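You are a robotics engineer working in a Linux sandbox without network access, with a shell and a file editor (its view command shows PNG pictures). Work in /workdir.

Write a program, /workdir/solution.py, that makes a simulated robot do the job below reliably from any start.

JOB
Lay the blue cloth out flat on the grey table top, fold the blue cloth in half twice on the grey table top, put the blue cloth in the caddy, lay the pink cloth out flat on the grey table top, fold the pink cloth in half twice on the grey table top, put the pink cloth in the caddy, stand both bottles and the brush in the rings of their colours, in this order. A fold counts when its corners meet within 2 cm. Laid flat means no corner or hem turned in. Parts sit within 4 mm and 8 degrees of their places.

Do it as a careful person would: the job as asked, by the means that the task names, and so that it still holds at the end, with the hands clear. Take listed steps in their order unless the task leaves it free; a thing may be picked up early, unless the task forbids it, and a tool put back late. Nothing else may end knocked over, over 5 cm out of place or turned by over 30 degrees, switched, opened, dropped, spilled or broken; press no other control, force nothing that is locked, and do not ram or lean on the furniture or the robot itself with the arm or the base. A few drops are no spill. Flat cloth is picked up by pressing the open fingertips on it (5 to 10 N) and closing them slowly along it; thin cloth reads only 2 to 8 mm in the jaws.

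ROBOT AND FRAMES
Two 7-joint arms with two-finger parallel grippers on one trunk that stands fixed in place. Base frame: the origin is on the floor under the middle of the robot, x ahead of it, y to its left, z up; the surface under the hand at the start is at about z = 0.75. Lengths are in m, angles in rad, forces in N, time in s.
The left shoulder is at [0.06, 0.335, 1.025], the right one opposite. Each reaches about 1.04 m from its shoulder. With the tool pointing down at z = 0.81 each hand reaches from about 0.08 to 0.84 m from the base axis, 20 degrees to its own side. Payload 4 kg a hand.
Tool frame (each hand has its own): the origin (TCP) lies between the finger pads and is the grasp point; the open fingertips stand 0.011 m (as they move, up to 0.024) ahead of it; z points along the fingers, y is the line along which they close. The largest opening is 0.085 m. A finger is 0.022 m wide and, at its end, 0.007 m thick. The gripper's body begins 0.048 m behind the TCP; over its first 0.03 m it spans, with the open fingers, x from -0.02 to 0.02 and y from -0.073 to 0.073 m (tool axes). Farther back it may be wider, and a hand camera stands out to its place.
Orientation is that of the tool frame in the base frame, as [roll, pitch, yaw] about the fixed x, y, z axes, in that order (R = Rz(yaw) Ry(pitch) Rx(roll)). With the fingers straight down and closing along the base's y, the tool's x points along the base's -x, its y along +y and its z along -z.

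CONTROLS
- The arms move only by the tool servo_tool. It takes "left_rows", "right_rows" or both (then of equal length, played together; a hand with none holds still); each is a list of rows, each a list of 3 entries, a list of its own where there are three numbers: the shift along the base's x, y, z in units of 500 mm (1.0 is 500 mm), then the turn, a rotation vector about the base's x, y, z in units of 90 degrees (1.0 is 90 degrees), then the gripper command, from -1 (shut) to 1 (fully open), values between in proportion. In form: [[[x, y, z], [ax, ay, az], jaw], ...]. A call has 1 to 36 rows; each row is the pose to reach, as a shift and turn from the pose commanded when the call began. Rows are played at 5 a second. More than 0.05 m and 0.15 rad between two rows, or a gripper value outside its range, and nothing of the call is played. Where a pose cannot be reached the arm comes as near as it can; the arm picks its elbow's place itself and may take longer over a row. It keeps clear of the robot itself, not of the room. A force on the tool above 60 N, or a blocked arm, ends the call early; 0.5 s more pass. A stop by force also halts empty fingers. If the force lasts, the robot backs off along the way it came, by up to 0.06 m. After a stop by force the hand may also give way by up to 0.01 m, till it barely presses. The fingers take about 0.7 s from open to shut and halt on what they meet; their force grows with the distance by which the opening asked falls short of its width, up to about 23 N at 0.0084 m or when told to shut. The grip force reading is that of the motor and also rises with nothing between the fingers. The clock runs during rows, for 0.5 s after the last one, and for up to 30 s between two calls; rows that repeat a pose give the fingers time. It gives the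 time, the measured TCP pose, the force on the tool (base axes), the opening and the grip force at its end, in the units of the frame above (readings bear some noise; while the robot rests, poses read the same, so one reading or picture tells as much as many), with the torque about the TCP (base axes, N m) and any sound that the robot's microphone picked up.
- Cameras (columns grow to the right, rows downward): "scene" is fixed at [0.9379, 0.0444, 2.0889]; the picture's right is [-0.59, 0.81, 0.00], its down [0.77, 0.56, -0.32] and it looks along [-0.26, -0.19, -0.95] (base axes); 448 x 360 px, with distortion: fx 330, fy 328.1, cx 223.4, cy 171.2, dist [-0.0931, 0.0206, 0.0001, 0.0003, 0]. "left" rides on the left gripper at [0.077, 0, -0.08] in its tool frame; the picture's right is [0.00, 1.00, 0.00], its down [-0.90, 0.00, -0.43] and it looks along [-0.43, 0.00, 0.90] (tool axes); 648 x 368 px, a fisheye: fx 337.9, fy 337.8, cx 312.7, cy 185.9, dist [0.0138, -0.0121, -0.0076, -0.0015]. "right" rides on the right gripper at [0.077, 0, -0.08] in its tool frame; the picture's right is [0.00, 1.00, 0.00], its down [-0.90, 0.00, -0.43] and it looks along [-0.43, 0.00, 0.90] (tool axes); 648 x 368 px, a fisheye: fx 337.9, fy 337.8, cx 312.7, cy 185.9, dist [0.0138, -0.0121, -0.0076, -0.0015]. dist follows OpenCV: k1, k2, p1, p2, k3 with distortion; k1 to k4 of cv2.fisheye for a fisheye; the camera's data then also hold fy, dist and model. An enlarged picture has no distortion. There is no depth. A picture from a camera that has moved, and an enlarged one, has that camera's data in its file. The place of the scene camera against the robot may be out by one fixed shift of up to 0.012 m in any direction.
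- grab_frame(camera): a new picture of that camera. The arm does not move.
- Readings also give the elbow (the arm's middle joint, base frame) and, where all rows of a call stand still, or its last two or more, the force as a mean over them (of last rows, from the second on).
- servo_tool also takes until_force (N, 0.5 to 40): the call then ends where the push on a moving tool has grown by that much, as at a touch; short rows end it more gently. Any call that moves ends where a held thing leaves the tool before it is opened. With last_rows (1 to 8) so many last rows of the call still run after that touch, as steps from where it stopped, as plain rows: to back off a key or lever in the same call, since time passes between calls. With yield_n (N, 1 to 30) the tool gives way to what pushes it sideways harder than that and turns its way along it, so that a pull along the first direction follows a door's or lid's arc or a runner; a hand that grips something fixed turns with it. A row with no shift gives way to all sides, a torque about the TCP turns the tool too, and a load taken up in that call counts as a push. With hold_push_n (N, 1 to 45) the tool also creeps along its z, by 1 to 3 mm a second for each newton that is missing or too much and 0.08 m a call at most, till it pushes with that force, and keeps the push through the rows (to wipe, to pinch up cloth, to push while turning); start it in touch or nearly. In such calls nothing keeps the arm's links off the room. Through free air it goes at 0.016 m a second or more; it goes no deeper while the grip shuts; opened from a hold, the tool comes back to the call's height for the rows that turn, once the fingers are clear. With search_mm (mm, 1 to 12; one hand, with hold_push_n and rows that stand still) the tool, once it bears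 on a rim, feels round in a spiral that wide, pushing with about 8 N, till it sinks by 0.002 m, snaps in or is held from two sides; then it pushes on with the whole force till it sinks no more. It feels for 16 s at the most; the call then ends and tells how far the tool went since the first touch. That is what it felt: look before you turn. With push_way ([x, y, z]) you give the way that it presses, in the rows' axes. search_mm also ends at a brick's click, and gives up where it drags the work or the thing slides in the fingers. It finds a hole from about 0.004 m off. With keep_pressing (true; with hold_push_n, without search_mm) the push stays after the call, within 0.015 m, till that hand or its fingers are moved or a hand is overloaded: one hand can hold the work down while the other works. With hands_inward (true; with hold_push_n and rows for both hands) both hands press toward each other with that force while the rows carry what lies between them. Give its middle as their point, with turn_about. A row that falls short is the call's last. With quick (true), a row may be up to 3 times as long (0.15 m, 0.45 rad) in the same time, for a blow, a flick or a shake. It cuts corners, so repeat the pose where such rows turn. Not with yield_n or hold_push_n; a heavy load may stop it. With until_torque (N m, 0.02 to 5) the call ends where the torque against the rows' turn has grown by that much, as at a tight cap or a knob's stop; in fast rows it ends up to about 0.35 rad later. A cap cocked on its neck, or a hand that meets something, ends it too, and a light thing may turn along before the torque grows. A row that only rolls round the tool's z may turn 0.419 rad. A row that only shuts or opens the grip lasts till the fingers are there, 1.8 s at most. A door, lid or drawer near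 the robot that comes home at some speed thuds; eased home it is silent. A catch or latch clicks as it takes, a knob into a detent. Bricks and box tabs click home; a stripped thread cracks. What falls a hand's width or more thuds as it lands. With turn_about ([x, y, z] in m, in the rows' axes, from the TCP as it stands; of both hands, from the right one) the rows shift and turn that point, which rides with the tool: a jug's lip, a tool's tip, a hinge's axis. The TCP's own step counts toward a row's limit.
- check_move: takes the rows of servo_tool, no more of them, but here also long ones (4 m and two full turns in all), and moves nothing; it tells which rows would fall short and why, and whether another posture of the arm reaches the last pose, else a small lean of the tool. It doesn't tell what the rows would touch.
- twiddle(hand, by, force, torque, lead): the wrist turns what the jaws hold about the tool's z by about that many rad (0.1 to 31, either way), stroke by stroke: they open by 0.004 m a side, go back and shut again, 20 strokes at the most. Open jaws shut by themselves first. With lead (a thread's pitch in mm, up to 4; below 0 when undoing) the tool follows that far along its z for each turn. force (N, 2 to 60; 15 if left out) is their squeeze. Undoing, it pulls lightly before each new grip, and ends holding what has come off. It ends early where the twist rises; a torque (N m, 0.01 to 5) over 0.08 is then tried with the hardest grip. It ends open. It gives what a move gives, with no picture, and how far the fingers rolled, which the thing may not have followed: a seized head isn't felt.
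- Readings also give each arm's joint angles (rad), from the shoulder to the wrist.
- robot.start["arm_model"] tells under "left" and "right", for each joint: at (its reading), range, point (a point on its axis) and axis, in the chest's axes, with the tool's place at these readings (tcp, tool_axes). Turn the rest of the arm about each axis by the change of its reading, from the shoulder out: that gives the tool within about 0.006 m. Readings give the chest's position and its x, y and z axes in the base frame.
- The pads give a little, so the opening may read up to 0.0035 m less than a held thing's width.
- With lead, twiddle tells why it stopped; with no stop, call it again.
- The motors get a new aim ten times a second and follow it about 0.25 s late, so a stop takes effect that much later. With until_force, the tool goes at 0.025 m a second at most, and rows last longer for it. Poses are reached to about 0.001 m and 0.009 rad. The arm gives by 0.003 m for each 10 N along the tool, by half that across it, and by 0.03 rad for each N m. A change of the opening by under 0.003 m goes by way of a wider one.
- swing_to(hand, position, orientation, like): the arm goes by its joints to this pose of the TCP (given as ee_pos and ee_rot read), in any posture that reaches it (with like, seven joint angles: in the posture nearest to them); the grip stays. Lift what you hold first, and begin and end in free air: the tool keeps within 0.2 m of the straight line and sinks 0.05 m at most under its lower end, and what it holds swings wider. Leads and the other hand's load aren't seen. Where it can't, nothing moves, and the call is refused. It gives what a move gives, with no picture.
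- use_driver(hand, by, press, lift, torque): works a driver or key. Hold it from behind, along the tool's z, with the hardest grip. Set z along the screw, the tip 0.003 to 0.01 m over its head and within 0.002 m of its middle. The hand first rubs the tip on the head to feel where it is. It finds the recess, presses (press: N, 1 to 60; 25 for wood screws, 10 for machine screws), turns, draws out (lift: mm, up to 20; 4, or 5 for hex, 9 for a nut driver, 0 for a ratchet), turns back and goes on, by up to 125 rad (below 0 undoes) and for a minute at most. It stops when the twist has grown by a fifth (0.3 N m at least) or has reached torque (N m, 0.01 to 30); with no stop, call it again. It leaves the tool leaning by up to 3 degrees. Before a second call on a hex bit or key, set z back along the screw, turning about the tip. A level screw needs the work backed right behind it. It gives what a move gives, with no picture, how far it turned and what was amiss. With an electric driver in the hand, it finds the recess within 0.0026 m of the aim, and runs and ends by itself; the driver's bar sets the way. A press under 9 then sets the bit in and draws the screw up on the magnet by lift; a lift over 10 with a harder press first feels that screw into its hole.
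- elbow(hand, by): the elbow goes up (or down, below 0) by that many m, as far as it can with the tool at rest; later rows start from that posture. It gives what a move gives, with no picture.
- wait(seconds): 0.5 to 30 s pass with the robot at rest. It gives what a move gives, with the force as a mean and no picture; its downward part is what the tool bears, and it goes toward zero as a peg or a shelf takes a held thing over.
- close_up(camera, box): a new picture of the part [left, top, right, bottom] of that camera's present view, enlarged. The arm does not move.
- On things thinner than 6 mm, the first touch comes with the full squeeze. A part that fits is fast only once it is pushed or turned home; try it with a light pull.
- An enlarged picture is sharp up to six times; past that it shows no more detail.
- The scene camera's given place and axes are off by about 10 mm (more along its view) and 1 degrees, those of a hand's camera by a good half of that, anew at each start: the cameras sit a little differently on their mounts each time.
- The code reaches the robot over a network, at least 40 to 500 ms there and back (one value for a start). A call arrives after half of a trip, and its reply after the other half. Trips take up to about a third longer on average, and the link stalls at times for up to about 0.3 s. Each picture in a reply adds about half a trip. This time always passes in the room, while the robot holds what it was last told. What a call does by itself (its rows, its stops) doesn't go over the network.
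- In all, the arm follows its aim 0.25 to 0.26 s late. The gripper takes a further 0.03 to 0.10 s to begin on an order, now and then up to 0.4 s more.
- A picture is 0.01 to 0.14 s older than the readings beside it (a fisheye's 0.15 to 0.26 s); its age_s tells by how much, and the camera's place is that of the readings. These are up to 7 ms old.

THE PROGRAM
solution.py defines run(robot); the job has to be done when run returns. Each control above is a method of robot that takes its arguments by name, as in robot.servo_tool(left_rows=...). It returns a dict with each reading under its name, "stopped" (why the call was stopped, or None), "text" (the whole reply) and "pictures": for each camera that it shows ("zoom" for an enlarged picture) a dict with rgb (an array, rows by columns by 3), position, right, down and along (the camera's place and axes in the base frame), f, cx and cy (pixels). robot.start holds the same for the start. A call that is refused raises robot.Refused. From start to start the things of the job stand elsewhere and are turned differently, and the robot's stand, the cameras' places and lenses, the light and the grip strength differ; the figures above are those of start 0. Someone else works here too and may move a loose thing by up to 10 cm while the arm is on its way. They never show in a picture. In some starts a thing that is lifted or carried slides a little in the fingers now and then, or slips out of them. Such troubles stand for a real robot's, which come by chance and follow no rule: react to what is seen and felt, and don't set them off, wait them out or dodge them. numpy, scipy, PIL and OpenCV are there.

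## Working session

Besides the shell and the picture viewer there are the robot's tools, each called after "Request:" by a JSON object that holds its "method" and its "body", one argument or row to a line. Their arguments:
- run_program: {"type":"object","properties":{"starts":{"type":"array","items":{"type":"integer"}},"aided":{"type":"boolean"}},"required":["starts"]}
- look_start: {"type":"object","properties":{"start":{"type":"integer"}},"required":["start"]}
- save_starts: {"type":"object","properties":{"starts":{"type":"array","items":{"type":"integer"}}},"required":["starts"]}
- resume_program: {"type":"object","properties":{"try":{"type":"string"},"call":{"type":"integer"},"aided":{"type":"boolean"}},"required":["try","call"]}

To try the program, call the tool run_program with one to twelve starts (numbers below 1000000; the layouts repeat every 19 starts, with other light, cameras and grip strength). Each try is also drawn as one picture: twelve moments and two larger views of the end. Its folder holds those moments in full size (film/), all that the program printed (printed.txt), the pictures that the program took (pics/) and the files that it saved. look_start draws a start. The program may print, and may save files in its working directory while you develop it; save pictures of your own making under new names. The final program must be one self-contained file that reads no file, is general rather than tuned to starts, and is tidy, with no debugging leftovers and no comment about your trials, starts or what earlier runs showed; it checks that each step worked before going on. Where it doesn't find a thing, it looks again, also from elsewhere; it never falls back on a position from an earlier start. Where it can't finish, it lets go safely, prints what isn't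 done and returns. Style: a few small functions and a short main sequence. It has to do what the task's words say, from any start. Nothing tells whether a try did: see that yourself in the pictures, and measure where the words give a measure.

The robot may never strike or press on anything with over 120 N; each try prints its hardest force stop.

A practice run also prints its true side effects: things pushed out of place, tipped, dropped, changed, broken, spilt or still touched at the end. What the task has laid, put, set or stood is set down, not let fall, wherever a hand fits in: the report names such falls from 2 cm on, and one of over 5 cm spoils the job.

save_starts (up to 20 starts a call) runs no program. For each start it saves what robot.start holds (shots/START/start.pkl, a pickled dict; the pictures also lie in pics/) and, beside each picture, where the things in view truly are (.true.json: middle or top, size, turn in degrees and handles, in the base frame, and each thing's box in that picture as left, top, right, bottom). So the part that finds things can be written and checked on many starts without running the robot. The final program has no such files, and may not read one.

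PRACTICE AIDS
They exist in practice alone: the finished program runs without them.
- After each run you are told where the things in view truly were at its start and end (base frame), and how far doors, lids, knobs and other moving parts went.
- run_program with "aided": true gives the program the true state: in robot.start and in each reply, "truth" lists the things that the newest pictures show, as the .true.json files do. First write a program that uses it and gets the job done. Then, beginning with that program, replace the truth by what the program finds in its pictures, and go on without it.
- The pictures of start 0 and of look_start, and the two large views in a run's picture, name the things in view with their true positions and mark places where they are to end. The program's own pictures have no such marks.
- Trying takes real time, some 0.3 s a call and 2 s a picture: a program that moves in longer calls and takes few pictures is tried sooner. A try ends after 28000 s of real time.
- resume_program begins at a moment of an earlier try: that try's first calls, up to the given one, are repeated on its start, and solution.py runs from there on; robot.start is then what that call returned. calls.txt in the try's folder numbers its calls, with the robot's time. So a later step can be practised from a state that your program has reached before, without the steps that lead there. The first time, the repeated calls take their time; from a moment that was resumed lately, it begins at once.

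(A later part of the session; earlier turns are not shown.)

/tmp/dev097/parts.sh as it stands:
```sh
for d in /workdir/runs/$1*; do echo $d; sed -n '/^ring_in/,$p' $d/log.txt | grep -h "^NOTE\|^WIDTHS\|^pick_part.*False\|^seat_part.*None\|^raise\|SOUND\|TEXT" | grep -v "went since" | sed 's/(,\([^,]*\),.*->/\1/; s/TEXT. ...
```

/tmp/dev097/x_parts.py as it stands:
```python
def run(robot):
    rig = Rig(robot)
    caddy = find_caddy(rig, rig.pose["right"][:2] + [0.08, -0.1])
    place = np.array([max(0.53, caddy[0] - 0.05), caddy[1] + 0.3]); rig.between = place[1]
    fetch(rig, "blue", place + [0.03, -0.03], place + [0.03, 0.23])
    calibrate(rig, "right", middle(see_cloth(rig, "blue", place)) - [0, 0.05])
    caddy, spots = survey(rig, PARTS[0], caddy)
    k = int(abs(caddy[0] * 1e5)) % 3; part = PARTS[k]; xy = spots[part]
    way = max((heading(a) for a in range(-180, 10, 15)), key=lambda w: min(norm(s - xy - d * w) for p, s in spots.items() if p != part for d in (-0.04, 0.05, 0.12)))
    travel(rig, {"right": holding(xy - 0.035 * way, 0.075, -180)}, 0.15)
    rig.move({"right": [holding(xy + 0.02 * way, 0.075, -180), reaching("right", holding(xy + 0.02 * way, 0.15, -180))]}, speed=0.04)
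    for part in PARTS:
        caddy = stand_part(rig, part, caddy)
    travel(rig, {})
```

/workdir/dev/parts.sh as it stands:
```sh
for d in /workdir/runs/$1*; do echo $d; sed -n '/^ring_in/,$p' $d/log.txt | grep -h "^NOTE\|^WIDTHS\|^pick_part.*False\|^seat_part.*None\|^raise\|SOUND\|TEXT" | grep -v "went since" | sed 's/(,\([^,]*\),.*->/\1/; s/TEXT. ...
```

Request:
{"method": "run_program", "body": {
  "starts": [114,115,116,117,119,120,121,122,123,125,129,130],
  "aided": true
}}

```text
start 114: the program ran to its end; ended at 139 s after 89 calls; force stops 0; side effects: none; picture: runs/099_start114/film.png
truly, at the start (base frame, m): blue cloth middle [0.459, 0.261, 0.766], its own corners [[0.471, 0.272, 0.751], [0.48, 0.179, 0.751], [0.438, 0.265, 0.786], [0.472, 0.394, 0.752]], 31% lying open; grey table top top [0.75, -0.1, 0.75], turned 90.0 degrees; caddy top [0.572, -0.365, 0.754], turned -90.0 degrees; pink cloth middle [0.72, 0.175, 0.767], its own corners [[0.639, 0.203, 0.751], [0.68, 0.13, 0.751], [0.837, 0.171, 0.752], [0.807, 0.206, 0.754]], 22% lying open; spray bottle middle [0.379, -0.553, 0.81], turned 123.0 degrees; polish bottle middle [0.619, -0.582, 0.795], turned -88.0 degrees; dusting brush middle [0.44, -0.643, 0.798], turned -67.0 degrees; panel caddy middle [0.572, -0.388, 0.77], turned -90.0 degrees
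truly, at the end (base frame, m): blue cloth middle [0.479, 0.007, 0.764], its own corners [[0.541, -0.027, 0.766], [0.441, -0.09, 0.751], [0.549, -0.044, 0.751], [0.516, 0.154, 0.751]], 33% lying open; grey table top top [0.75, -0.1, 0.75], turned 90.0 degrees; caddy top [0.566, -0.354, 0.754], turned -91.0 degrees; pink cloth middle [0.72, 0.175, 0.767], its own corners [[0.639, 0.203, 0.751], [0.68, 0.13, 0.751], [0.837, 0.171, 0.752], [0.807, 0.206, 0.754]], 22% lying open; spray bottle middle [0.379, -0.553, 0.81], turned 123.0 degrees; polish bottle middle [0.64, -0.468, 0.799], turned -83.0 degrees; dusting brush middle [0.44, -0.643, 0.798], turned -67.0 degrees; panel caddy middle [0.566, -0.378, 0.77], turned -91.0 degrees

start 115: the program ran to its end; ended at 177 s after 105 calls; force stops 0; side effects: none; picture: runs/099_start115/film.png
truly, at the start (base frame, m): blue cloth middle [0.435, 0.304, 0.766], its own corners [[0.438, 0.297, 0.751], [0.404, 0.204, 0.751], [0.419, 0.311, 0.787], [0.508, 0.367, 0.751]], 28% lying open; grey table top top [0.7, -0.05, 0.75], turned 90.0 degrees; caddy top [0.522, -0.315, 0.754], turned -90.0 degrees; pink cloth middle [0.669, 0.222, 0.769], its own corners [[0.591, 0.275, 0.751], [0.611, 0.179, 0.751], [0.791, 0.217, 0.751], [0.75, 0.266, 0.763]], 22% lying open; spray bottle middle [0.401, -0.499, 0.81], turned -179.0 degrees; polish bottle middle [0.642, -0.571, 0.795], turned -23.0 degrees; dusting brush middle [0.482, -0.511, 0.798], turned -154.0 degrees; panel caddy middle [0.522, -0.338, 0.77], turned -90.0 degrees
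truly, at the end (base frame, m): blue cloth middle [0.529, 0.031, 0.764], its own corners [[0.497, -0.018, 0.751], [0.489, 0.174, 0.755], [0.477, 0.006, 0.753], [0.571, -0.063, 0.751]], 29% lying open; grey table top top [0.7, -0.05, 0.75], turned 90.0 degrees; caddy top [0.522, -0.315, 0.754], turned -90.0 degrees; pink cloth middle [0.669, 0.222, 0.769], its own corners [[0.591, 0.275, 0.751], [0.611, 0.179, 0.751], [0.791, 0.217, 0.751], [0.75, 0.266, 0.763]], 22% lying open; spray bottle middle [0.661, -0.433, 0.814], turned -178.0 degrees; polish bottle middle [0.598, -0.43, 0.799], turned -23.0 degrees; dusting brush middle [0.541, -0.428, 0.802], turned -153.0 degrees; panel caddy middle [0.522, -0.338, 0.77], turned -90.0 degrees

start 116: the program ran to its end; ended at 175 s after 106 calls; force stops 0; side effects: none; picture: runs/099_start116/film.png
truly, at the start (base frame, m): blue cloth middle [0.361, 0.48, 0.768], its own corners [[0.378, 0.494, 0.751], [0.392, 0.423, 0.761], [0.373, 0.483, 0.801], [0.404, 0.559, 0.751]], 27% lying open; grey table top top [0.65, 0.1, 0.75], turned 90.0 degrees; caddy top [0.472, -0.165, 0.754], turned -90.0 degrees; pink cloth middle [0.599, 0.326, 0.767], its own corners [[0.555, 0.405, 0.751], [0.559, 0.308, 0.751], [0.698, 0.228, 0.751], [0.672, 0.368, 0.757]], 28% lying open; spray bottle middle [0.287, -0.34, 0.81], turned -95.0 degrees; polish bottle middle [0.52, -0.365, 0.795], turned 34.0 degrees; dusting brush middle [0.481, -0.429, 0.798], turned 127.0 degrees; panel caddy middle [0.472, -0.188, 0.77], turned -90.0 degrees
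truly, at the end (base frame, m): blue cloth middle [0.49, 0.205, 0.766], its own corners [[0.528, 0.16, 0.751], [0.434, 0.089, 0.767], [0.526, 0.251, 0.751], [0.522, 0.325, 0.753]], 31% lying open; grey table top top [0.65, 0.1, 0.75], turned 90.0 degrees; caddy top [0.472, -0.164, 0.754], turned -90.0 degrees; pink cloth middle [0.599, 0.326, 0.767], its own corners [[0.555, 0.405, 0.751], [0.559, 0.308, 0.751], [0.698, 0.228, 0.751], [0.672, 0.368, 0.757]], 28% lying open; spray bottle middle [0.613, -0.282, 0.814], turned -5.0 degrees; polish bottle middle [0.55, -0.276, 0.799], turned 114.0 degrees; dusting brush middle [0.491, -0.277, 0.802], turned 128.0 degrees; panel caddy middle [0.473, -0.187, 0.77], turned -90.0 degrees

start 117: the program ran to its end; ended at 281 s after 141 calls; force stops 0; side effects: none; picture: runs/099_start117/film.png
truly, at the start (base frame, m): blue cloth middle [0.482, 0.331, 0.771], its own corners [[0.494, 0.346, 0.751], [0.488, 0.262, 0.751], [0.444, 0.346, 0.797], [0.564, 0.426, 0.751]], 27% lying open; grey table top top [0.75, 0.05, 0.75], turned 90.0 degrees; caddy top [0.572, -0.215, 0.754], turned -90.0 degrees; pink cloth middle [0.713, 0.381, 0.763], its own corners [[0.659, 0.441, 0.751], [0.67, 0.365, 0.751], [0.8, 0.276, 0.751], [0.736, 0.299, 0.771]], 24% lying open; spray bottle middle [0.405, -0.441, 0.81], turned -8.0 degrees; polish bottle middle [0.62, -0.502, 0.795], turned 30.0 degrees; dusting brush middle [0.481, -0.425, 0.798], turned 63.0 degrees; panel caddy middle [0.572, -0.238, 0.77], turned -90.0 degrees
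truly, at the end (base frame, m): blue cloth middle [0.53, 0.384, 0.764], its own corners [[0.639, 0.366, 0.755], [0.501, 0.361, 0.758], [0.567, 0.336, 0.763], [0.614, 0.418, 0.756]], 25% lying open; grey table top top [0.75, 0.05, 0.75], turned 90.0 degrees; caddy top [0.572, -0.215, 0.754], turned -90.0 degrees; pink cloth middle [0.713, 0.381, 0.763], its own corners [[0.659, 0.441, 0.751], [0.669, 0.365, 0.751], [0.8, 0.276, 0.751], [0.736, 0.299, 0.771]], 24% lying open; spray bottle middle [0.713, -0.333, 0.814], turned 11.0 degrees; polish bottle middle [0.649, -0.329, 0.799], turned 29.0 degrees; dusting brush middle [0.589, -0.328, 0.802], turned 62.0 degrees; panel caddy middle [0.572, -0.238, 0.77], turned -90.0 degrees

start 119: the program ran to its end; ended at 171 s after 104 calls; force stops 0; side effects: none; picture: runs/099_start119/film.png
truly, at the start (base frame, m): blue cloth middle [0.425, 0.339, 0.772], its own corners [[0.422, 0.344, 0.751], [0.38, 0.24, 0.751], [0.364, 0.307, 0.775], [0.488, 0.397, 0.751]], 26% lying open; grey table top top [0.7, 0.05, 0.75], turned 90.0 degrees; caddy top [0.522, -0.215, 0.754], turned -90.0 degrees; pink cloth middle [0.648, 0.31, 0.765], its own corners [[0.597, 0.371, 0.751], [0.613, 0.289, 0.751], [0.729, 0.199, 0.751], [0.736, 0.334, 0.757]], 29% lying open; spray bottle middle [0.369, -0.431, 0.81], turned 168.0 degrees; polish bottle middle [0.559, -0.424, 0.795], turned 92.0 degrees; dusting brush middle [0.443, -0.436, 0.798], turned -8.0 degrees; panel caddy middle [0.522, -0.238, 0.77], turned -90.0 degrees
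truly, at the end (base frame, m): blue cloth middle [0.508, 0.16, 0.761], its own corners [[0.466, 0.087, 0.764], [0.514, 0.303, 0.759], [0.473, 0.063, 0.778], [0.527, 0.052, 0.751]], 30% lying open; grey table top top [0.7, 0.05, 0.75], turned 90.0 degrees; caddy top [0.522, -0.215, 0.754], turned -90.0 degrees; pink cloth middle [0.648, 0.31, 0.765], its own corners [[0.597, 0.371, 0.751], [0.613, 0.289, 0.751], [0.729, 0.199, 0.751], [0.736, 0.334, 0.757]], 29% lying open; spray bottle middle [0.662, -0.333, 0.814], turned 151.0 degrees; polish bottle middle [0.598, -0.33, 0.799], turned 92.0 degrees; dusting brush middle [0.54, -0.327, 0.802], turned -13.0 degrees; panel caddy middle [0.522, -0.238, 0.77], turned -90.0 degrees

start 120: the program ran to its end; ended at 332 s after 146 calls; force stops 0; side effects: none; picture: runs/099_start120/film.png
truly, at the start (base frame, m): blue cloth middle [0.502, 0.325, 0.768], its own corners [[0.487, 0.328, 0.75], [0.522, 0.232, 0.751], [0.475, 0.324, 0.786], [0.547, 0.396, 0.751]], 26% lying open; grey table top top [0.8, 0.0, 0.75], turned 90.0 degrees; caddy top [0.622, -0.265, 0.754], turned -90.0 degrees; pink cloth middle [0.726, 0.273, 0.767], its own corners [[0.648, 0.304, 0.751], [0.676, 0.23, 0.751], [0.846, 0.251, 0.751], [0.802, 0.329, 0.754]], 27% lying open; spray bottle middle [0.45, -0.465, 0.81], turned -89.0 degrees; polish bottle middle [0.63, -0.496, 0.795], turned 54.0 degrees; dusting brush middle [0.521, -0.492, 0.798], turned -50.0 degrees; panel caddy middle [0.622, -0.288, 0.77], turned -90.0 degrees
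truly, at the end (base frame, m): blue cloth middle [0.554, 0.072, 0.764], its own corners [[0.596, 0.023, 0.751], [0.498, -0.043, 0.751], [0.638, 0.062, 0.751], [0.57, 0.194, 0.762]], 33% lying open; grey table top top [0.8, 0.0, 0.75], turned 90.0 degrees; caddy top [0.622, -0.265, 0.754], turned -90.0 degrees; pink cloth middle [0.726, 0.273, 0.767], its own corners [[0.648, 0.304, 0.751], [0.676, 0.23, 0.751], [0.846, 0.251, 0.751], [0.802, 0.329, 0.754]], 27% lying open; spray bottle middle [0.763, -0.383, 0.814], turned 42.0 degrees; polish bottle middle [0.699, -0.379, 0.799], turned 54.0 degrees; dusting brush middle [0.64, -0.378, 0.802], turned -51.0 degrees; panel caddy middle [0.622, -0.288, 0.77], turned -90.0 degrees

start 121: the program ran to its end; ended at 269 s after 144 calls; force stops 0; side effects: none; picture: runs/099_start121/film.png
truly, at the start (base frame, m): blue cloth middle [0.349, 0.467, 0.768], its own corners [[0.352, 0.482, 0.751], [0.349, 0.39, 0.751], [0.322, 0.464, 0.79], [0.407, 0.59, 0.751]], 30% lying open; grey table top top [0.65, 0.1, 0.75], turned 90.0 degrees; caddy top [0.472, -0.165, 0.754], turned -90.0 degrees; pink cloth middle [0.603, 0.379, 0.769], its own corners [[0.514, 0.423, 0.751], [0.571, 0.344, 0.751], [0.729, 0.384, 0.751], [0.641, 0.408, 0.769]], 20% lying open; spray bottle middle [0.37, -0.355, 0.81], turned -87.0 degrees; polish bottle middle [0.556, -0.435, 0.795], turned -174.0 degrees; dusting brush middle [0.598, -0.361, 0.798], turned 16.0 degrees; panel caddy middle [0.472, -0.188, 0.77], turned -90.0 degrees
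truly, at the end (base frame, m): blue cloth middle [0.426, 0.425, 0.763], its own corners [[0.483, 0.413, 0.76], [0.363, 0.355, 0.771], [0.513, 0.38, 0.753], [0.463, 0.433, 0.752]], 27% lying open; grey table top top [0.65, 0.1, 0.75], turned 90.0 degrees; caddy top [0.472, -0.165, 0.754], turned -90.0 degrees; pink cloth middle [0.603, 0.379, 0.769], its own corners [[0.514, 0.426, 0.751], [0.571, 0.344, 0.751], [0.729, 0.384, 0.751], [0.641, 0.408, 0.769]], 20% lying open; spray bottle middle [0.613, -0.284, 0.814], turned 8.0 degrees; polish bottle middle [0.547, -0.28, 0.799], turned 174.0 degrees; dusting brush middle [0.49, -0.278, 0.802], turned -53.0 degrees; panel caddy middle [0.472, -0.188, 0.77], turned -90.0 degrees

start 122: the program ran to its end; ended at 210 s after 113 calls; force stops 0; side effects: none; picture: runs/099_start122/film.png
truly, at the start (base frame, m): blue cloth middle [0.363, 0.306, 0.767], its own corners [[0.393, 0.299, 0.751], [0.368, 0.232, 0.751], [0.343, 0.324, 0.782], [0.433, 0.421, 0.751]], 29% lying open; grey table top top [0.7, 0.0, 0.75], turned 90.0 degrees; caddy top [0.522, -0.265, 0.754], turned -90.0 degrees; pink cloth middle [0.664, 0.291, 0.766], its own corners [[0.612, 0.369, 0.751], [0.613, 0.274, 0.751], [0.762, 0.219, 0.751], [0.749, 0.304, 0.755]], 25% lying open; spray bottle middle [0.482, -0.472, 0.81], turned -4.0 degrees; polish bottle middle [0.414, -0.526, 0.795], turned -159.0 degrees; dusting brush middle [0.355, -0.466, 0.798], turned -165.0 degrees; panel caddy middle [0.522, -0.288, 0.77], turned -90.0 degrees
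truly, at the end (base frame, m): blue cloth middle [0.468, 0.075, 0.762], its own corners [[0.472, 0.041, 0.751], [0.465, -0.059, 0.755], [0.511, -0.026, 0.761], [0.501, 0.228, 0.751]], 40% lying open; grey table top top [0.7, 0.0, 0.75], turned 90.0 degrees; caddy top [0.522, -0.265, 0.754], turned -90.0 degrees; pink cloth middle [0.664, 0.291, 0.766], its own corners [[0.612, 0.369, 0.751], [0.613, 0.274, 0.751], [0.762, 0.219, 0.751], [0.749, 0.304, 0.755]], 25% lying open; spray bottle middle [0.482, -0.472, 0.81], turned -4.0 degrees; polish bottle middle [0.53, -0.413, 0.765], turned 59.0 degrees; dusting brush middle [0.355, -0.466, 0.798], turned -165.0 degrees; panel caddy middle [0.522, -0.288, 0.77], turned -90.0 degrees

start 123: the program ran to its end; ended at 271 s after 147 calls; force stops 0; side effects: none; picture: runs/099_start123/film.png
truly, at the start (base frame, m): blue cloth middle [0.477, 0.29, 0.768], its own corners [[0.486, 0.304, 0.751], [0.509, 0.229, 0.756], [0.486, 0.31, 0.782], [0.515, 0.418, 0.751]], 31% lying open; grey table top top [0.75, -0.05, 0.75], turned 90.0 degrees; caddy top [0.572, -0.315, 0.754], turned -90.0 degrees; pink cloth middle [0.727, 0.277, 0.767], its own corners [[0.65, 0.295, 0.751], [0.702, 0.241, 0.751], [0.854, 0.24, 0.751], [0.782, 0.353, 0.754]], 30% lying open; spray bottle middle [0.512, -0.562, 0.81], turned 56.0 degrees; polish bottle middle [0.412, -0.576, 0.795], turned -147.0 degrees; dusting brush middle [0.664, -0.53, 0.798], turned -167.0 degrees; panel caddy middle [0.572, -0.338, 0.77], turned -90.0 degrees
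truly, at the end (base frame, m): blue cloth middle [0.572, 0.266, 0.765], its own corners [[0.637, 0.198, 0.751], [0.492, 0.203, 0.755], [0.638, 0.198, 0.754], [0.594, 0.256, 0.761]], 25% lying open; grey table top top [0.75, -0.05, 0.75], turned 90.0 degrees; caddy top [0.572, -0.317, 0.754], turned -90.0 degrees; pink cloth middle [0.727, 0.28, 0.764], its own corners [[0.65, 0.293, 0.752], [0.7, 0.241, 0.751], [0.853, 0.238, 0.751], [0.782, 0.353, 0.753]], 30% lying open; spray bottle middle [0.712, -0.437, 0.814], turned 56.0 degrees; polish bottle middle [0.649, -0.431, 0.799], turned -135.0 degrees; dusting brush middle [0.59, -0.43, 0.802], turned 153.0 degrees; panel caddy middle [0.572, -0.34, 0.77], turned -90.0 degrees

start 125: the program ran to its end; ended at 171 s after 100 calls; force stops 0; side effects: none; picture: runs/099_start125/film.png
truly, at the start (base frame, m): blue cloth middle [0.436, 0.144, 0.766], its own corners [[0.45, 0.117, 0.751], [0.409, 0.06, 0.751], [0.415, 0.149, 0.78], [0.508, 0.252, 0.751]], 31% lying open; grey table top top [0.7, -0.1, 0.75], turned 90.0 degrees; caddy top [0.522, -0.365, 0.754], turned -90.0 degrees; pink cloth middle [0.685, 0.169, 0.765], its own corners [[0.606, 0.187, 0.751], [0.673, 0.145, 0.751], [0.807, 0.158, 0.751], [0.749, 0.232, 0.756]], 26% lying open; spray bottle middle [0.375, -0.606, 0.81], turned 175.0 degrees; polish bottle middle [0.55, -0.559, 0.795], turned 77.0 degrees; dusting brush middle [0.482, -0.604, 0.798], turned -145.0 degrees; panel caddy middle [0.522, -0.388, 0.77], turned -90.0 degrees
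truly, at the end (base frame, m): blue cloth middle [0.465, 0.017, 0.763], its own corners [[0.53, 0.012, 0.751], [0.435, -0.085, 0.751], [0.542, -0.004, 0.751], [0.497, 0.17, 0.757]], 34% lying open; grey table top top [0.7, -0.1, 0.75], turned 90.0 degrees; caddy top [0.522, -0.365, 0.754], turned -90.0 degrees; pink cloth middle [0.685, 0.169, 0.765], its own corners [[0.606, 0.187, 0.751], [0.673, 0.145, 0.751], [0.807, 0.158, 0.751], [0.749, 0.232, 0.756]], 26% lying open; spray bottle middle [0.662, -0.482, 0.814], turned 175.0 degrees; polish bottle middle [0.598, -0.48, 0.799], turned 177.0 degrees; dusting brush middle [0.54, -0.477, 0.802], turned -145.0 degrees; panel caddy middle [0.522, -0.388, 0.77], turned -90.0 degrees

start 129: the program ran to its end; ended at 390 s after 194 calls; force stops 0; side effects: none; picture: runs/099_start129/film.png
truly, at the start (base frame, m): blue cloth middle [0.473, 0.431, 0.766], its own corners [[0.477, 0.447, 0.751], [0.496, 0.372, 0.75], [0.45, 0.409, 0.789], [0.533, 0.511, 0.751]], 30% lying open; grey table top top [0.75, 0.05, 0.75], turned 90.0 degrees; caddy top [0.572, -0.215, 0.754], turned -90.0 degrees; pink cloth middle [0.691, 0.318, 0.768], its own corners [[0.622, 0.387, 0.751], [0.639, 0.299, 0.751], [0.805, 0.264, 0.751], [0.788, 0.32, 0.754]], 22% lying open; spray bottle middle [0.649, -0.476, 0.81], turned 154.0 degrees; polish bottle middle [0.476, -0.478, 0.795], turned -168.0 degrees; dusting brush middle [0.59, -0.4, 0.798], turned -4.0 degrees; panel caddy middle [0.572, -0.238, 0.77], turned -90.0 degrees
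truly, at the end (base frame, m): blue cloth middle [0.574, 0.287, 0.767], its own corners [[0.594, 0.343, 0.755], [0.663, 0.272, 0.751], [0.584, 0.324, 0.783], [0.5, 0.333, 0.76]], 24% lying open; grey table top top [0.75, 0.05, 0.75], turned 90.0 degrees; caddy top [0.572, -0.215, 0.754], turned -90.0 degrees; pink cloth middle [0.69, 0.316, 0.766], its own corners [[0.622, 0.387, 0.751], [0.64, 0.299, 0.751], [0.805, 0.264, 0.751], [0.787, 0.319, 0.756]], 22% lying open; spray bottle middle [0.649, -0.476, 0.81], turned 154.0 degrees; polish bottle middle [0.529, -0.039, 0.765], turned 47.0 degrees; dusting brush middle [0.59, -0.4, 0.798], turned -4.0 degrees; panel caddy middle [0.572, -0.238, 0.77], turned -90.0 degrees

start 130: the program ran to its end; ended at 164 s after 103 calls; force stops 0; side effects: none; picture: runs/099_start130/film.png
truly, at the start (base frame, m): blue cloth middle [0.509, 0.434, 0.771], its own corners [[0.515, 0.445, 0.751], [0.514, 0.364, 0.754], [0.488, 0.458, 0.79], [0.587, 0.515, 0.751]], 27% lying open; grey table top top [0.8, 0.1, 0.75], turned 90.0 degrees; caddy top [0.622, -0.165, 0.754], turned -90.0 degrees; pink cloth middle [0.743, 0.467, 0.765], its own corners [[0.669, 0.495, 0.751], [0.732, 0.445, 0.751], [0.868, 0.434, 0.751], [0.806, 0.519, 0.753]], 26% lying open; spray bottle middle [0.497, -0.366, 0.81], turned -149.0 degrees; polish bottle middle [0.756, -0.383, 0.795], turned 154.0 degrees; dusting brush middle [0.595, -0.387, 0.798], turned 62.0 degrees
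truly, at the end (base frame, m): blue cloth middle [0.527, 0.189, 0.763], its own corners [[0.56, 0.12, 0.757], [0.471, 0.096, 0.75], [0.61, 0.113, 0.758], [0.589, 0.335, 0.755]], 37% lying open; grey table top top [0.8, 0.1, 0.75], turned 90.0 degrees; caddy top [0.622, -0.165, 0.754], turned -90.0 degrees; pink cloth middle [0.743, 0.467, 0.765], its own corners [[0.669, 0.495, 0.751], [0.732, 0.445, 0.751], [0.868, 0.434, 0.751], [0.806, 0.519, 0.753]], 26% lying open; spray bottle middle [0.762, -0.281, 0.814], turned -149.0 degrees; polish bottle middle [0.698, -0.279, 0.799], turned 155.0 degrees; dusting brush middle [0.639, -0.277, 0.802], turned 63.0 degrees; panel caddy middle [0.622, -0.188, 0.77], turned -90.0 degrees
```

```bash
cd /workdir; sh dev/parts.sh 099 | sed 's/WIDTHS //g; s/seated ((\([0-9.]\{4\}\)[^;]*;/S\1;/g; s/  */ /g'
```

```text
/workdir/runs/099_start114
[0.0296];foot [0. 0. 0.];amiss [ 1.3 -1.3];short 21.2;search 2.2;S0.85;pick_part red False;CRASH <run_path>.Unfinished: the polish bottle or its ring is not to be seen;
/workdir/runs/099_start115
[0.0296];foot [-0.1 0.3 0. ];amiss [-0.5 -0.1];short 2.3;S0.88;[0.0379];foot [-2.1 -0.3 0. ];foot [-1.2 1.7 0. ];amiss [ 0.1 -1.9];short 1.8;S0.83;[0.0315];foot [-0.6 -0. 0. ];amiss [-1.4 1.1];short 28.4;search 1.8;S0.90;
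/workdir/runs/099_start116
[0.0299];foot [-0.6 -1. 0. ];amiss [-1.2 -0.5];short 1.6;S0.86;[0.0376];foot [-1.8 0.3 0. ];amiss [-0.1 -1.2];short 2.0;S0.83;[0.0308];foot [ 2.6 -0.4 0. ];amiss [-3. -0.4];short 2.2;S0.90;
/workdir/runs/099_start117
[0.0032];knock spray bottle;[0.0294];foot [-0.4 0.2 0. ];amiss [-0.2 0.1];short 2.3;S0.87;[0.0376];raise_part teal None;[0.0377];foot [ 0.4 -0.4 0. ];amiss [-1.5 0.4];short 0.3;S0.82;[0.0312];foot [ 1.3 -0.3 0. ];amiss [-0.8 0.1];short 2.5;S0.85;
/workdir/runs/099_start119
[0.03];foot [0.6 1.4 0. ];amiss [0.5 0.8];short 2.3;S0.89;[0.0378];foot [1.4 1.7 0. ];amiss [ 0.2 -0.4];short 2.7;S0.83;[0.0307];foot [ 5.2 1.2 -7. ];amiss [ 0.2 -0.4];short 6.9;S0.89;
/workdir/runs/099_start120
[0.0301];foot [-0.3 -0.4 0. ];amiss [-0. 0.5];short 1.4;S0.87;[0.0379];seat_part teal None;[0.0372];raise_part teal None;[0.0373];foot [-0.2 -0.3 0. ];amiss [-0.6 -0.5];short 24.4;search 0.2;S0.82;[0.0308];foot [0. 0.3 0. ];amiss [-0.1 0.6];short 2.3;S0.90;
/workdir/runs/099_start121
[0.0021];knock spray bottle;[0.0297];foot [ 0.2 -0.3 0. ];amiss [0.4 0.6];short 4.2;S0.88;[0.0379];raise_part teal None;[0.0376];foot [-0.8 1.3 0. ];amiss [ 0.1 -0.2];short 4.3;S0.83;[0.0311];foot [1.4 0.3 0. ];amiss [-0.6 2.1];short 28.2;search 2.6;S0.91;
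/workdir/runs/099_start122
[0.0298]; SOUND heard: thud; STOP in row 21 (right hand): the held thing left the tool;seat_part red None;pick_part red False;pick_part red False;pick_part red False;pick_part red False;pick_part red False;pick_part red False;pick_part red False;pick_part red False;pick_part red False;CRASH <run_path>.Unfinished: the polish bottle is not in its ring;
/workdir/runs/099_start123
[0.0014];knock polish bottle;[0.0293];raise_part red None;[0.0294];foot [-2.7 1.5 0. ];amiss [0.6 1. ];short 26.7;search 2.0;S0.84;[0.0379];foot [2.5 1.8 0. ];amiss [-0.2 0.2];short 29.0;search 2.2;S0.80;[0.0302];foot [2.2 0.1 0. ];amiss [ 0.4 -0. ];short 27.4;search 3.0;S0.89;
/workdir/runs/099_start125
[0.0297];foot [-0.7 1. 0. ];amiss [ 0.4 -0.7];short 2.3;S0.90;[0.0376];foot [1.1 1.5 0. ];amiss [-2.2 -0.7];short 2.7;S0.80;[0.0313];foot [ 0.6 -0.6 0. ];amiss [-1.3 0. ];short 2.4;S0.89;
/workdir/runs/099_start129
[0.0026];knock polish bottle;[0.0295]; STOP in row 8 (right hand): the held thing left the tool;raise_part red None;[0.0298]; SOUND heard: thud; STOP in row 36 (right hand): the held thing left the tool;raise_part red None;pick_part red False;pick_part red False;pick_part red False;pick_part red False;pick_part red False;pick_part red False;CRASH <run_path>.Unfinished: time;
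/workdir/runs/099_start130
[0.0294];foot [-2.2 2.2 0. ];amiss [0.3 0.6];short 2.2;S0.88;[0.0375];foot [-1.2 -0.4 0. ];amiss [0.6 0.3];short 1.4;S0.81;[0.0309];foot [-1.1 1.5 0. ];amiss [ 0.6 -0.3];short 2.2;S0.86;
```

```bash
cd /workdir; wc -l dev/[a-m]_*.py; cat dev/e_parts.py
```

```text
  224 dev/a_core.py
  104 dev/b_see.py
  302 dev/c_cloth.py
  392 dev/d_fold.py
  114 dev/e_parts.py
  179 dev/f_stand.py
   67 dev/m_main.py
 1382 total


# ---------------------------------------------------------------- seeing bottles, brush and rings

# A profile runs from the foot up: height and radius in mm, and whether the piece below is coloured.
# `grip` is the height at which the fingertips take the part, `ring` the place of its ring on the caddy.
Part = namedtuple("Part", "name colour radius grip ring profile")
PARTS = (Part("polish bottle", "red", 0.015, 0.046, (0.0755, -0.114),
              ((2, 15, 1), (31, 15, 1), (54, 15, 0), (61, 15, 1), (71, 9, 1), (90, 8.5, 1))),
         Part("spray bottle", "teal", 0.019, 0.056, (0.1385, -0.118),
              ((2, 19, 1), (43, 19, 1), (74, 19, 0), (80, 19, 1), (92, 10, 1), (106, 9, 1), (121, 6.5, 0))),
         Part("brush", "yellow", 0.013, 0.046, (0.0185, -0.112),
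              ((2, 12.2, 1), (57, 12.2, 1), (58, 13, 0), (68, 13, 0), (96, 16, 0))))
RIM, RING_RIM, FLOOR = 0.04, 0.032, 0.004  # heights on the caddy and its rings
FIRST_STEPS = np.array([[-0.003, -0.003, -8], [0.006, 0, 0], [0, 0.006, 0], [0, 0, 16]])  # of the search for a spot


def on_caddy(caddy, offset):
    return caddy[:2] + offset[0] * heading(caddy[2]) + offset[1] * heading(caddy[2] + 90)


def ring_profile(part):
    return [(height, 1000 * part.radius + 4, 1) for height in (2, 1000 * RING_RIM)]


def silhouette(pic, profile, foot, axis):
    """Where in the picture a round thing shows its colour."""
    side = unit(np.cross(axis, X if axis[2] else Z))
    circle = heading(np.arange(0, 360, 15)).T @ [side, np.cross(axis, side)]
    rims = np.array([foot + (height * axis + radius * circle) / 1000 for height, radius, _ in profile])
    image, pixels = np.zeros(pic["rgb"].shape[:2], np.uint8), (16 * pixels_of(pic, rims)).astype(np.int32)
    for i in np.argsort(-norm((rims[1:] + rims[:-1]).mean(axis=1) / 2 - pic["position"])):
        cv2.fillConvexPoly(image, cv2.convexHull(np.vstack(pixels[i:i + 2])), profile[i + 1][2], shift=4)
    return image


def silhouette_at(pic, profile, spot):
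    """The silhouette of a thing that stands at (x, y), or lies from there toward an angle."""
    if len(spot) == 2:
        return silhouette(pic, profile, at(spot, 0), Z)
    return silhouette(pic, profile, at(spot, profile[0][1] / 1000), np.r_[heading(spot[2]), 0])


def sightings(pic, colour, profile, lying=False, skip=np.inf):
    """Spots where a thing of that colour and profile may be, each with its fit (1 at best), the best first."""
    mask, found = colour_mask(pic, colour), []
    _, labels, stats, centres = cv2.connectedComponentsWithStats(mask)
    gain, areas = cv2.GaussianBlur(mask.astype(np.float32), (0, 0), 2), stats[:, cv2.CC_STAT_AREA]
    likely = (areas > 80) & (norm(on_plane(pic, np.nan_to_num(centres), RIM / 2) - skip) > 0.025)
    for blob in [i for i in np.argsort(-areas) if i and likely[i]][:4]:
        for along, angle in itertools.product((0.02, 0.075), range(0, 360, 60) if lying else [0]):
            xy = on_plane(pic, centres[blob], 0.02 if lying else along)[0]
            spot = np.r_[xy - along * heading(angle), angle] if lying else xy
            simplex = spot + FIRST_STEPS[:len(spot) + 1, :len(spot)]
            spot = minimize(lambda s: -cv2.mean(gain, silhouette_at(pic, profile, s))[0], spot, method="Nelder-Mead",
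                            options=dict(initial_simplex=simplex, maxfev=30 * len(spot))).x
            covered = labels[silhouette_at(pic, profile, spot) > 0]
            union = np.sum(covered == 0) + areas[np.unique(covered[covered > 0])].sum()
            found.append((np.sum(covered > 0) / (union + 60), spot))
    return sorted(found, key=lambda sighting: -sighting[0])


def caddy_in(pic):
    """The caddy's middle and turn, by its three empty rings, or None."""
    offsets, fits = np.array([part.ring for part in PARTS]), [(0.008, None)]
    rings = [[xy for fit, xy in sightings(pic, part.colour, ring_profile(part)) if fit > 0.3] for part in PARTS]
    for spots in map(np.array, itertools.product(*rings)):
        turn = bearing(spots[1] - spots[2]) - bearing(offsets[1] - offsets[2])
        centres = np.array([on_caddy(np.r_[xy, turn], -offset) for xy, offset in zip(spots, offsets)])
        fits.append((norm(centres - centres.mean(axis=0)).max(), np.r_[centres.mean(axis=0), turn]))
    return min(fits, key=lambda fit: fit[0])[1]


def ring_in(pic, part):
    return next((xy for fit, xy in sightings(pic, part.colour, ring_profile(part)) if fit > 0.7), None)


def part_in(pic, part, ring):
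    """The spot where the part stands or lies, away from its ring, or None."""
    found = [(0.55, None)]
    for lying in (False, True):
        if max(fit for fit, _ in found) < 0.75:
            found += sightings(pic, part.colour, part.profile, lying, ring)
    spot = max(found, key=lambda sighting: sighting[0])[1]
    return toward_bristles(pic, spot) if part.name == "brush" and np.size(spot) == 3 else spot


def toward_bristles(pic, spot):
    """The spot of the lying brush, with its dark end as the top."""
    ends = np.array([at(spot[:2] + along * heading(spot[2]), 0.015) for along in (0.082, -0.022)])
    top, foot = (cv2.getRectSubPix(pic["rgb"], (9, 9), tuple(pixel)).mean() for pixel in pixels_of(pic, ends))
    return spot if top < foot else np.r_[spot[:2] + 0.06 * heading(spot[2]), spot[2] + 180]


def foot_in(pic, part, foot):
    """Where the foot of the held part is, which may have slid or tipped from where it is expected."""
    def fitted(slip):
        def misfit(error):
            axis = unit([*error[2:], part.grip])
            return -gain[silhouette(pic, part.profile, foot + [*error[:2], -slip], axis) > 0].sum()
        steps = dict(initial_simplex=0.003 * np.eye(5, 4), maxfev=200)
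        fit = minimize(misfit, np.zeros(4), method="Nelder-Mead", options=steps)
        return -fit.fun * (0.985 if slip else 1), foot + [*fit.x[:2], -slip]

    mask = colour_mask(pic, part.colour.replace("teal", "pale teal"))
    gain = cv2.GaussianBlur(mask - np.float32(0.5), (0, 0), 2)
    gain[int(pixels_of(pic, foot + part.grip * Z)[1]):] = 0
    return max([(400, foot), *map(fitted, np.arange(0, 0.045, 0.007))], key=lambda fit: fit[0])[1]


def seated_in(pic, part, ring):
    profile = ring_profile(part) + [(height + 1000 * FLOOR, *rest) for height, *rest in part.profile[1:]]
    log("NOTE seated", fmt([(fit, 1000 * (xy - ring)) for fit, xy in sightings(pic, part.colour, profile)[:1]]))
    return any(fit > 0.55 and norm(xy - ring) < 0.012 for fit, xy in sightings(pic, part.colour, profile))
```

```bash
cd /workdir; cat dev/f_stand.py; cat dev/m_main.py; cat dev/x_parts.py
```

```text
# ---------------------------------------------------------------- standing the parts in their rings

LEAN = 18  # of the hand that holds a part, for a longer reach
CLEAR = 0.135  # a height above every part


def find_caddy(rig, xy):
    """The caddy's middle and turn: found round xy, then measured from above its rings."""
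    for pic in outlooks(rig, xy):
        rough = caddy_in(pic)
        caddy = None if rough is None else caddy_in(view(rig, "right", on_caddy(rough, PARTS[0].ring)))
        if caddy is not None:
            return caddy
    raise Unfinished("the caddy is not to be seen")


def survey(rig, part, caddy):
    """Looks about till the part and its ring are found; gives the caddy and the spots of all parts."""
    spots, ring = {other: on_caddy(caddy, other.ring) for other in PARTS[:PARTS.index(part)]}, None
    for pic in outlooks(rig, on_caddy(caddy, (0, -0.13))):
        ring = ring_in(pic, part) if ring is None else ring
        if ring is not None:
            caddy = caddy + [*(ring - on_caddy(caddy, part.ring)), 0]
            seen = {other: part_in(pic, other, on_caddy(caddy, other.ring)) for other in PARTS if other not in spots}
            spots.update({other: spot for other, spot in seen.items() if spot is not None})
        if len(spots) == len(PARTS):
            break
    if part not in spots:
        raise Unfinished(f"the {part.name} or its ring is not to be seen")
    return caddy, spots


def holding(xy, height, yaw, opening=0.0, lean=LEAN):
    """The leaning hand, its pads round an upright axis at xy and its fingertips at that height."""
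    return make_pose(xy - 0.013 * np.sin(np.radians(lean)) * heading(yaw), height, yaw, -lean * heading(yaw), opening)


def free_yaw(xy, others):
    """The yaw within reach at which the open hand keeps farthest from the other parts."""
    def merit(yaw):
        room = [max(abs((spot[:2] - xy) @ heading(yaw + 90)) - 0.07, abs((spot[:2] - xy) @ heading(yaw) - 0.02) - 0.025)
                for spot in others.values()]
        reached = all(in_reach("right", holding(xy, height, yaw)) for height in (RIM, CLEAR))
        return reached, min([0.045, *room]), -abs(yaw + 180)
    return max(range(-290, -69, 10), key=merit)


def hurdle(rig, xy, others):
    """The height of the tallest thing on the right hand's way to xy."""
    line = np.linspace(rig.pose["right"][:2], xy, 50)
    passed = [part for part, spot in others.items() if norm(line - spot[:2]).min() < 0.048]
    return max([RIM] + [part.profile[-1][0] / 1000 for part in passed])


def carry(rig, part, xy, yaw, others):
    """Takes the held part to above xy, just high enough to pass over what is in the way."""
    goal = holding(xy, part.grip + rig.slip + hurdle(rig, xy, others) + 0.012, yaw)
    stations = (changed(rig.pose["right"], rise=max(0, goal[2] - rig.pose["right"][2])), goal)
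    if holds_part(rig, part):
        rig.move({"right": [reaching("right", pose) for pose in stations]}, speed=0.1)
    return holds_part(rig, part)


def set_down(rig, part, xy, yaw, floor):
    """Lowers the held part at xy; tells how far above that floor it ends."""
    rig.move({"right": [holding(xy, part.grip + rig.slip + RIM + 0.008, yaw)]}, speed=0.06)
    return lower(rig, holding(xy, part.grip + floor - 0.002, yaw)) - rig.slip


def glance(rig):
    rig.wait(0.5)
    return rig.picture("right", WIDE)


def holds_part(rig, part):
    return abs(rig.width("right") - 2 * part.radius) < 0.009


def lower(rig, pose):
    """Brings the right hand slowly down to a pose or a touch; tells how far above the pose it ends."""
    rig.move({"right": [pose]}, speed=0.025, until_force=3)
    return rig.measured("right")[0][2] - pose[2]


def grasp(rig, part, pose):
    """Comes down on the part from above and shuts the fingers on it; tells whether they hold it."""
    pose, rig.slip = changed(pose, opening=2 * part.radius + 0.024), 0.0
    if travel(rig, {"right": changed(pose, rise=TABLE + CLEAR - pose[2])}, CLEAR) and lower(rig, pose) < 0.008:
        openings = pose[6] * np.array([0.85, 0.7, 0.55, 0.4, 0, 0])
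        rig.move({"right": [changed(rig.pose["right"], opening=opening) for opening in openings]})
    log("WIDTHS", [rig.width("right")])
    return holds_part(rig, part)


def release(rig, part):
    """Opens the fingers gently and draws them back, along their length if they lean far."""
    pose = changed(rig.pose["right"], opening=2 * part.radius + 0.02)
    back = np.r_[behind(pose, 0.05 * (norm(pose[4:6]) > 40)), pose[3:]]
    stations = [pose, pose, back, reaching("right", changed(back, rise=max(0.01, TABLE + CLEAR - back[2])))]
    rig.move({"right": [changed(pose, opening=2 * part.radius)] * int(holds_part(rig, part)) + stations}, speed=0.1)


def pick_part(rig, part, xy, yaw, ring):
    """Checks from close by that the part still stands at xy, and takes it."""
    aside = heading(yaw + 90) * np.sign(-outward("right", xy) @ heading(yaw + 90))
    travel(rig, {"right": reaching("right", holding(xy + 0.07 * aside + 0.02 * heading(yaw), CLEAR, yaw))}, CLEAR)
    spot = part_in(glance(rig), part, ring)
    there = spot is not None and len(spot) == 2 and norm(spot - xy) < 0.015
    return there and grasp(rig, part, holding(spot, part.grip, yaw))


def insert(rig, part, xy, yaw):
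    """Lowers the held part into a ring at xy, feeling round if it meets the rim; tells whether it went in."""
    short = set_down(rig, part, xy, yaw, FLOOR)
    log("NOTE short %.1f" % (1000 * short))
    if short > 0.012 and holds_part(rig, part):
        rig.move({"right": [rig.pose["right"]] * 3}, hold_push_n=6, search_mm=5, push_way=[0, 0, -1])
        pose = rig.pose["right"]
        short = lower(rig, changed(pose, rise=TABLE + part.grip + FLOOR - 0.002 - pose[2])) - rig.slip
        log("NOTE search %.1f" % (1000 * short))
    rig.slip += max(0, short)
    return short < 0.012 and holds_part(rig, part)


def seat_part(rig, part, caddy, others):
    """Looks at the ring and the held part's foot, and brings them together; gives the ring's place if it went in."""
    yaw = nearest(caddy[2], -180, 180)
    lookouts = [on_caddy(caddy, xy) for xy in np.add(part.ring, ((-0.025, -0.06), (-0.1, -0.06), (0.02, -0.07)))]
    for xy in sorted(lookouts, key=lambda xy: hurdle(rig, xy, others)):
        if not carry(rig, part, xy, yaw, others):
            break
        pic, tip = glance(rig), rig.measured("right")[0]
        ring, foot = ring_in(pic, part), foot_in(pic, part, np.r_[xy, tip[2] - part.grip])
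        rig.slip = max(0, tip[2] - part.grip - foot[2])
        log("NOTE foot", np.round(1000 * (foot - np.r_[xy, tip[2] - part.grip]), 1))
        if ring is not None and carry(rig, part, ring + xy - foot[:2], yaw, others):
            rig.wait(0.5)
            amiss = (foot + rig.measured("right")[0] - tip)[:2] - ring
            log("NOTE amiss", np.round(1000 * amiss, 1))
            if insert(rig, part, ring + xy - foot[:2] - amiss, yaw):
                return ring
    return None


def raise_part(rig, part, spot, xy):
    """Lays a fallen part down at xy, takes it again at a slant and swings it upright."""
    yaw, waist = bearing(outward("right", xy)) - 90, spot[:2] + (part.grip + 0.005) * heading(spot[2])
    take = reaching("right", make_pose(waist, 0.007, nearest(spot[2], bearing(outward("right", waist)) - 160)))
    lay = make_pose(xy, 0.007, yaw, rotated(take[4:6], yaw - take[3]))
    over = [reaching("right", changed(pose, rise=CLEAR)) for pose in (take, lay)]
    if grasp(rig, part, take) and rig.move({"right": [*over, changed(lay, rise=0.02)]}, speed=0.1):
        lower(rig, lay)
        slanted, upright = holding(xy, 0.01, yaw, lean=45), holding(xy, part.grip - 0.012, yaw, lean=-45)
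        loose = [changed(pose, opening=2 * part.radius + 0.012) for pose in (lay, lay, lay, slanted)]
        rig.move({"right": [*loose, slanted, slanted, slanted]})
        if rig.move({"right": [changed(slanted, rise=0.04), changed(upright, rise=0.03)]}, speed=0.1):
            lower(rig, upright)
    release(rig, part)


def stand_part(rig, part, caddy):
    """Stands a part in its ring; gives the caddy as last seen."""
    for _ in range(10):
        caddy, others = survey(rig, part, caddy)
        spot = others.pop(part)
        if len(spot) == 3:
            raise_part(rig, part, spot, on_caddy(caddy, (-0.09, 0.24)))
            continue
        yaw = free_yaw(spot, others)
        held = pick_part(rig, part, spot, yaw, on_caddy(caddy, part.ring))
        ring = seat_part(rig, part, caddy, others) if held else None
        if ring is None and carry(rig, part, spot, yaw, others):
            set_down(rig, part, spot, yaw, 0)
        release(rig, part)
        if ring is not None and seated_in(view(rig, "right", ring, 0.34, 90, (0, 20)), part, ring):
            return caddy
    raise Unfinished(f"the {part.name} is not in its ring")


# ---------------------------------------------------------------- the job

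def make_room(rig, colour, place, caddy):
    """Draws a cloth aside, toward the wall, if it lies where the other one is to be folded; tells whether it did."""
    if locate_cloth(rig, colour)[1] > place[1] + 0.3:
        return False
    if pick_cloth(rig, colour) == "left":
        trail(rig, "left", caddy[:2] + [0.25, 0.68], caddy[:2] + [0.09, 0.68])
    lay_down(rig, place)
    return True


def fetch(rig, colour, place, caddy):
    """Brings a cloth to the place for folding, and sees that it lies there alone."""
    for attempt in range(5):
        crowded = colour == "blue" and make_room(rig, "pink", place, caddy)
        if attempt and not crowded:
            return
        pick_cloth(rig, colour)
        lay_down(rig, place)
    raise Unfinished("the cloths could not be parted")


def put_away(rig, colour, place, front, caddy, along):
    """Fetches a cloth, folds it and puts it in the caddy, beginning again where that goes wrong."""
    global COLOUR; COLOUR = colour  # dbg
    for go in range(8):
        fetch(rig, colour, place, caddy)
        for hand in 2 * HANDS:
            if hand not in rig.mount:
                calibrate(rig, hand, middle(see_cloth(rig, colour, place)))
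        if fold_and_stow(rig, colour, place, front, caddy, along, 1 + 0.05 * go):
            return
        log("NOTE AGAIN")
        if rig.reply["time"] > 2600: break  # dbg
        lay_down(rig, place)
    raise Unfinished(f"the {colour} cloth is not folded in the caddy")


def let_go_safely(rig):
    """Lowers what a hand still holds till it rests, and lets it go."""
    for hand in holders(rig):
        rig.move({hand: [changed(rig.pose[hand], rise=TABLE + 0.01 - rig.pose[hand][2])]}, until_force=3)
        rig.move({hand: [changed(rig.pose[hand], opening=0.06)] * 3})


def run(robot):
    rig, to_do = Rig(robot), ["blue cloth", "pink cloth", *(part.name for part in PARTS)]
    try:
        caddy = find_caddy(rig, SHOULDER["right"][:2] + [0.55, 0])
        rig.between = max(-0.03, caddy[1] + 0.29)
        front = feel_front(rig)
        place = np.array([max(0.5, front + 0.16), rig.between])
        log("BEGIN", caddy.tolist(), place.tolist(), front)
        for colour, along in (("blue", 0.079), ("pink", -0.079)):
            put_away(rig, colour, place, front, caddy, along)
            to_do.pop(0)
        for part in PARTS:
            caddy = stand_part(rig, part, caddy)
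            to_do.pop(0)
    except (Unfinished, robot.Refused) as trouble:
        print(f"Stopped: {trouble}. Not done: {', '.join(to_do)}.")
        log("NOTE STOPPED", trouble)
        let_go_safely(rig)
    travel(rig, {})
def run(robot):
    global COLOUR; COLOUR = "blue"
    rig = Rig(robot)
    caddy = find_caddy(rig, SHOULDER["right"][:2] + [0.55, 0])
    rig.between = max(-0.03, caddy[1] + 0.29)
    place = np.array([max(0.5, caddy[0] - 0.057), rig.between])
    pick_cloth(rig, "blue"); lay_down(rig, place)
    calibrate(rig, "right", middle(see_cloth(rig, "blue", place)))
    caddy, spots = survey(rig, PARTS[0], caddy)
    k = int(abs(caddy[0] * 1e6)) % 8
    if k < 3:
        pick_cloth(rig, "blue"); trail(rig, "left", caddy[:2] + [0.1, 0.55], caddy[:2] + [-0.05, 0.55])
        part = PARTS[k]; xy = spots[part]; log("NOTE knock", part.name)
        way = max((heading(a) for a in range(-150, 40, 15)), key=lambda w: min(norm(s - xy - d * w) for p, s in spots.items() if p != part for d in (-0.04, 0.05, 0.12)))
        travel(rig, {"right": holding(xy - 0.035 * way, 0.075, -180)}, 0.15)
        rig.move({"right": [holding(xy + 0.02 * way, 0.075, -180), reaching("right", holding(xy + 0.02 * way, 0.15, -180))]}, speed=0.04)
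    for part in PARTS:
        caddy = stand_part(rig, part, caddy)
    travel(rig, {})
_survey = survey
def survey(rig, part, caddy):
    if rig.reply["time"] > 380: raise Unfinished("time")
    return _survey(rig, part, caddy)
```

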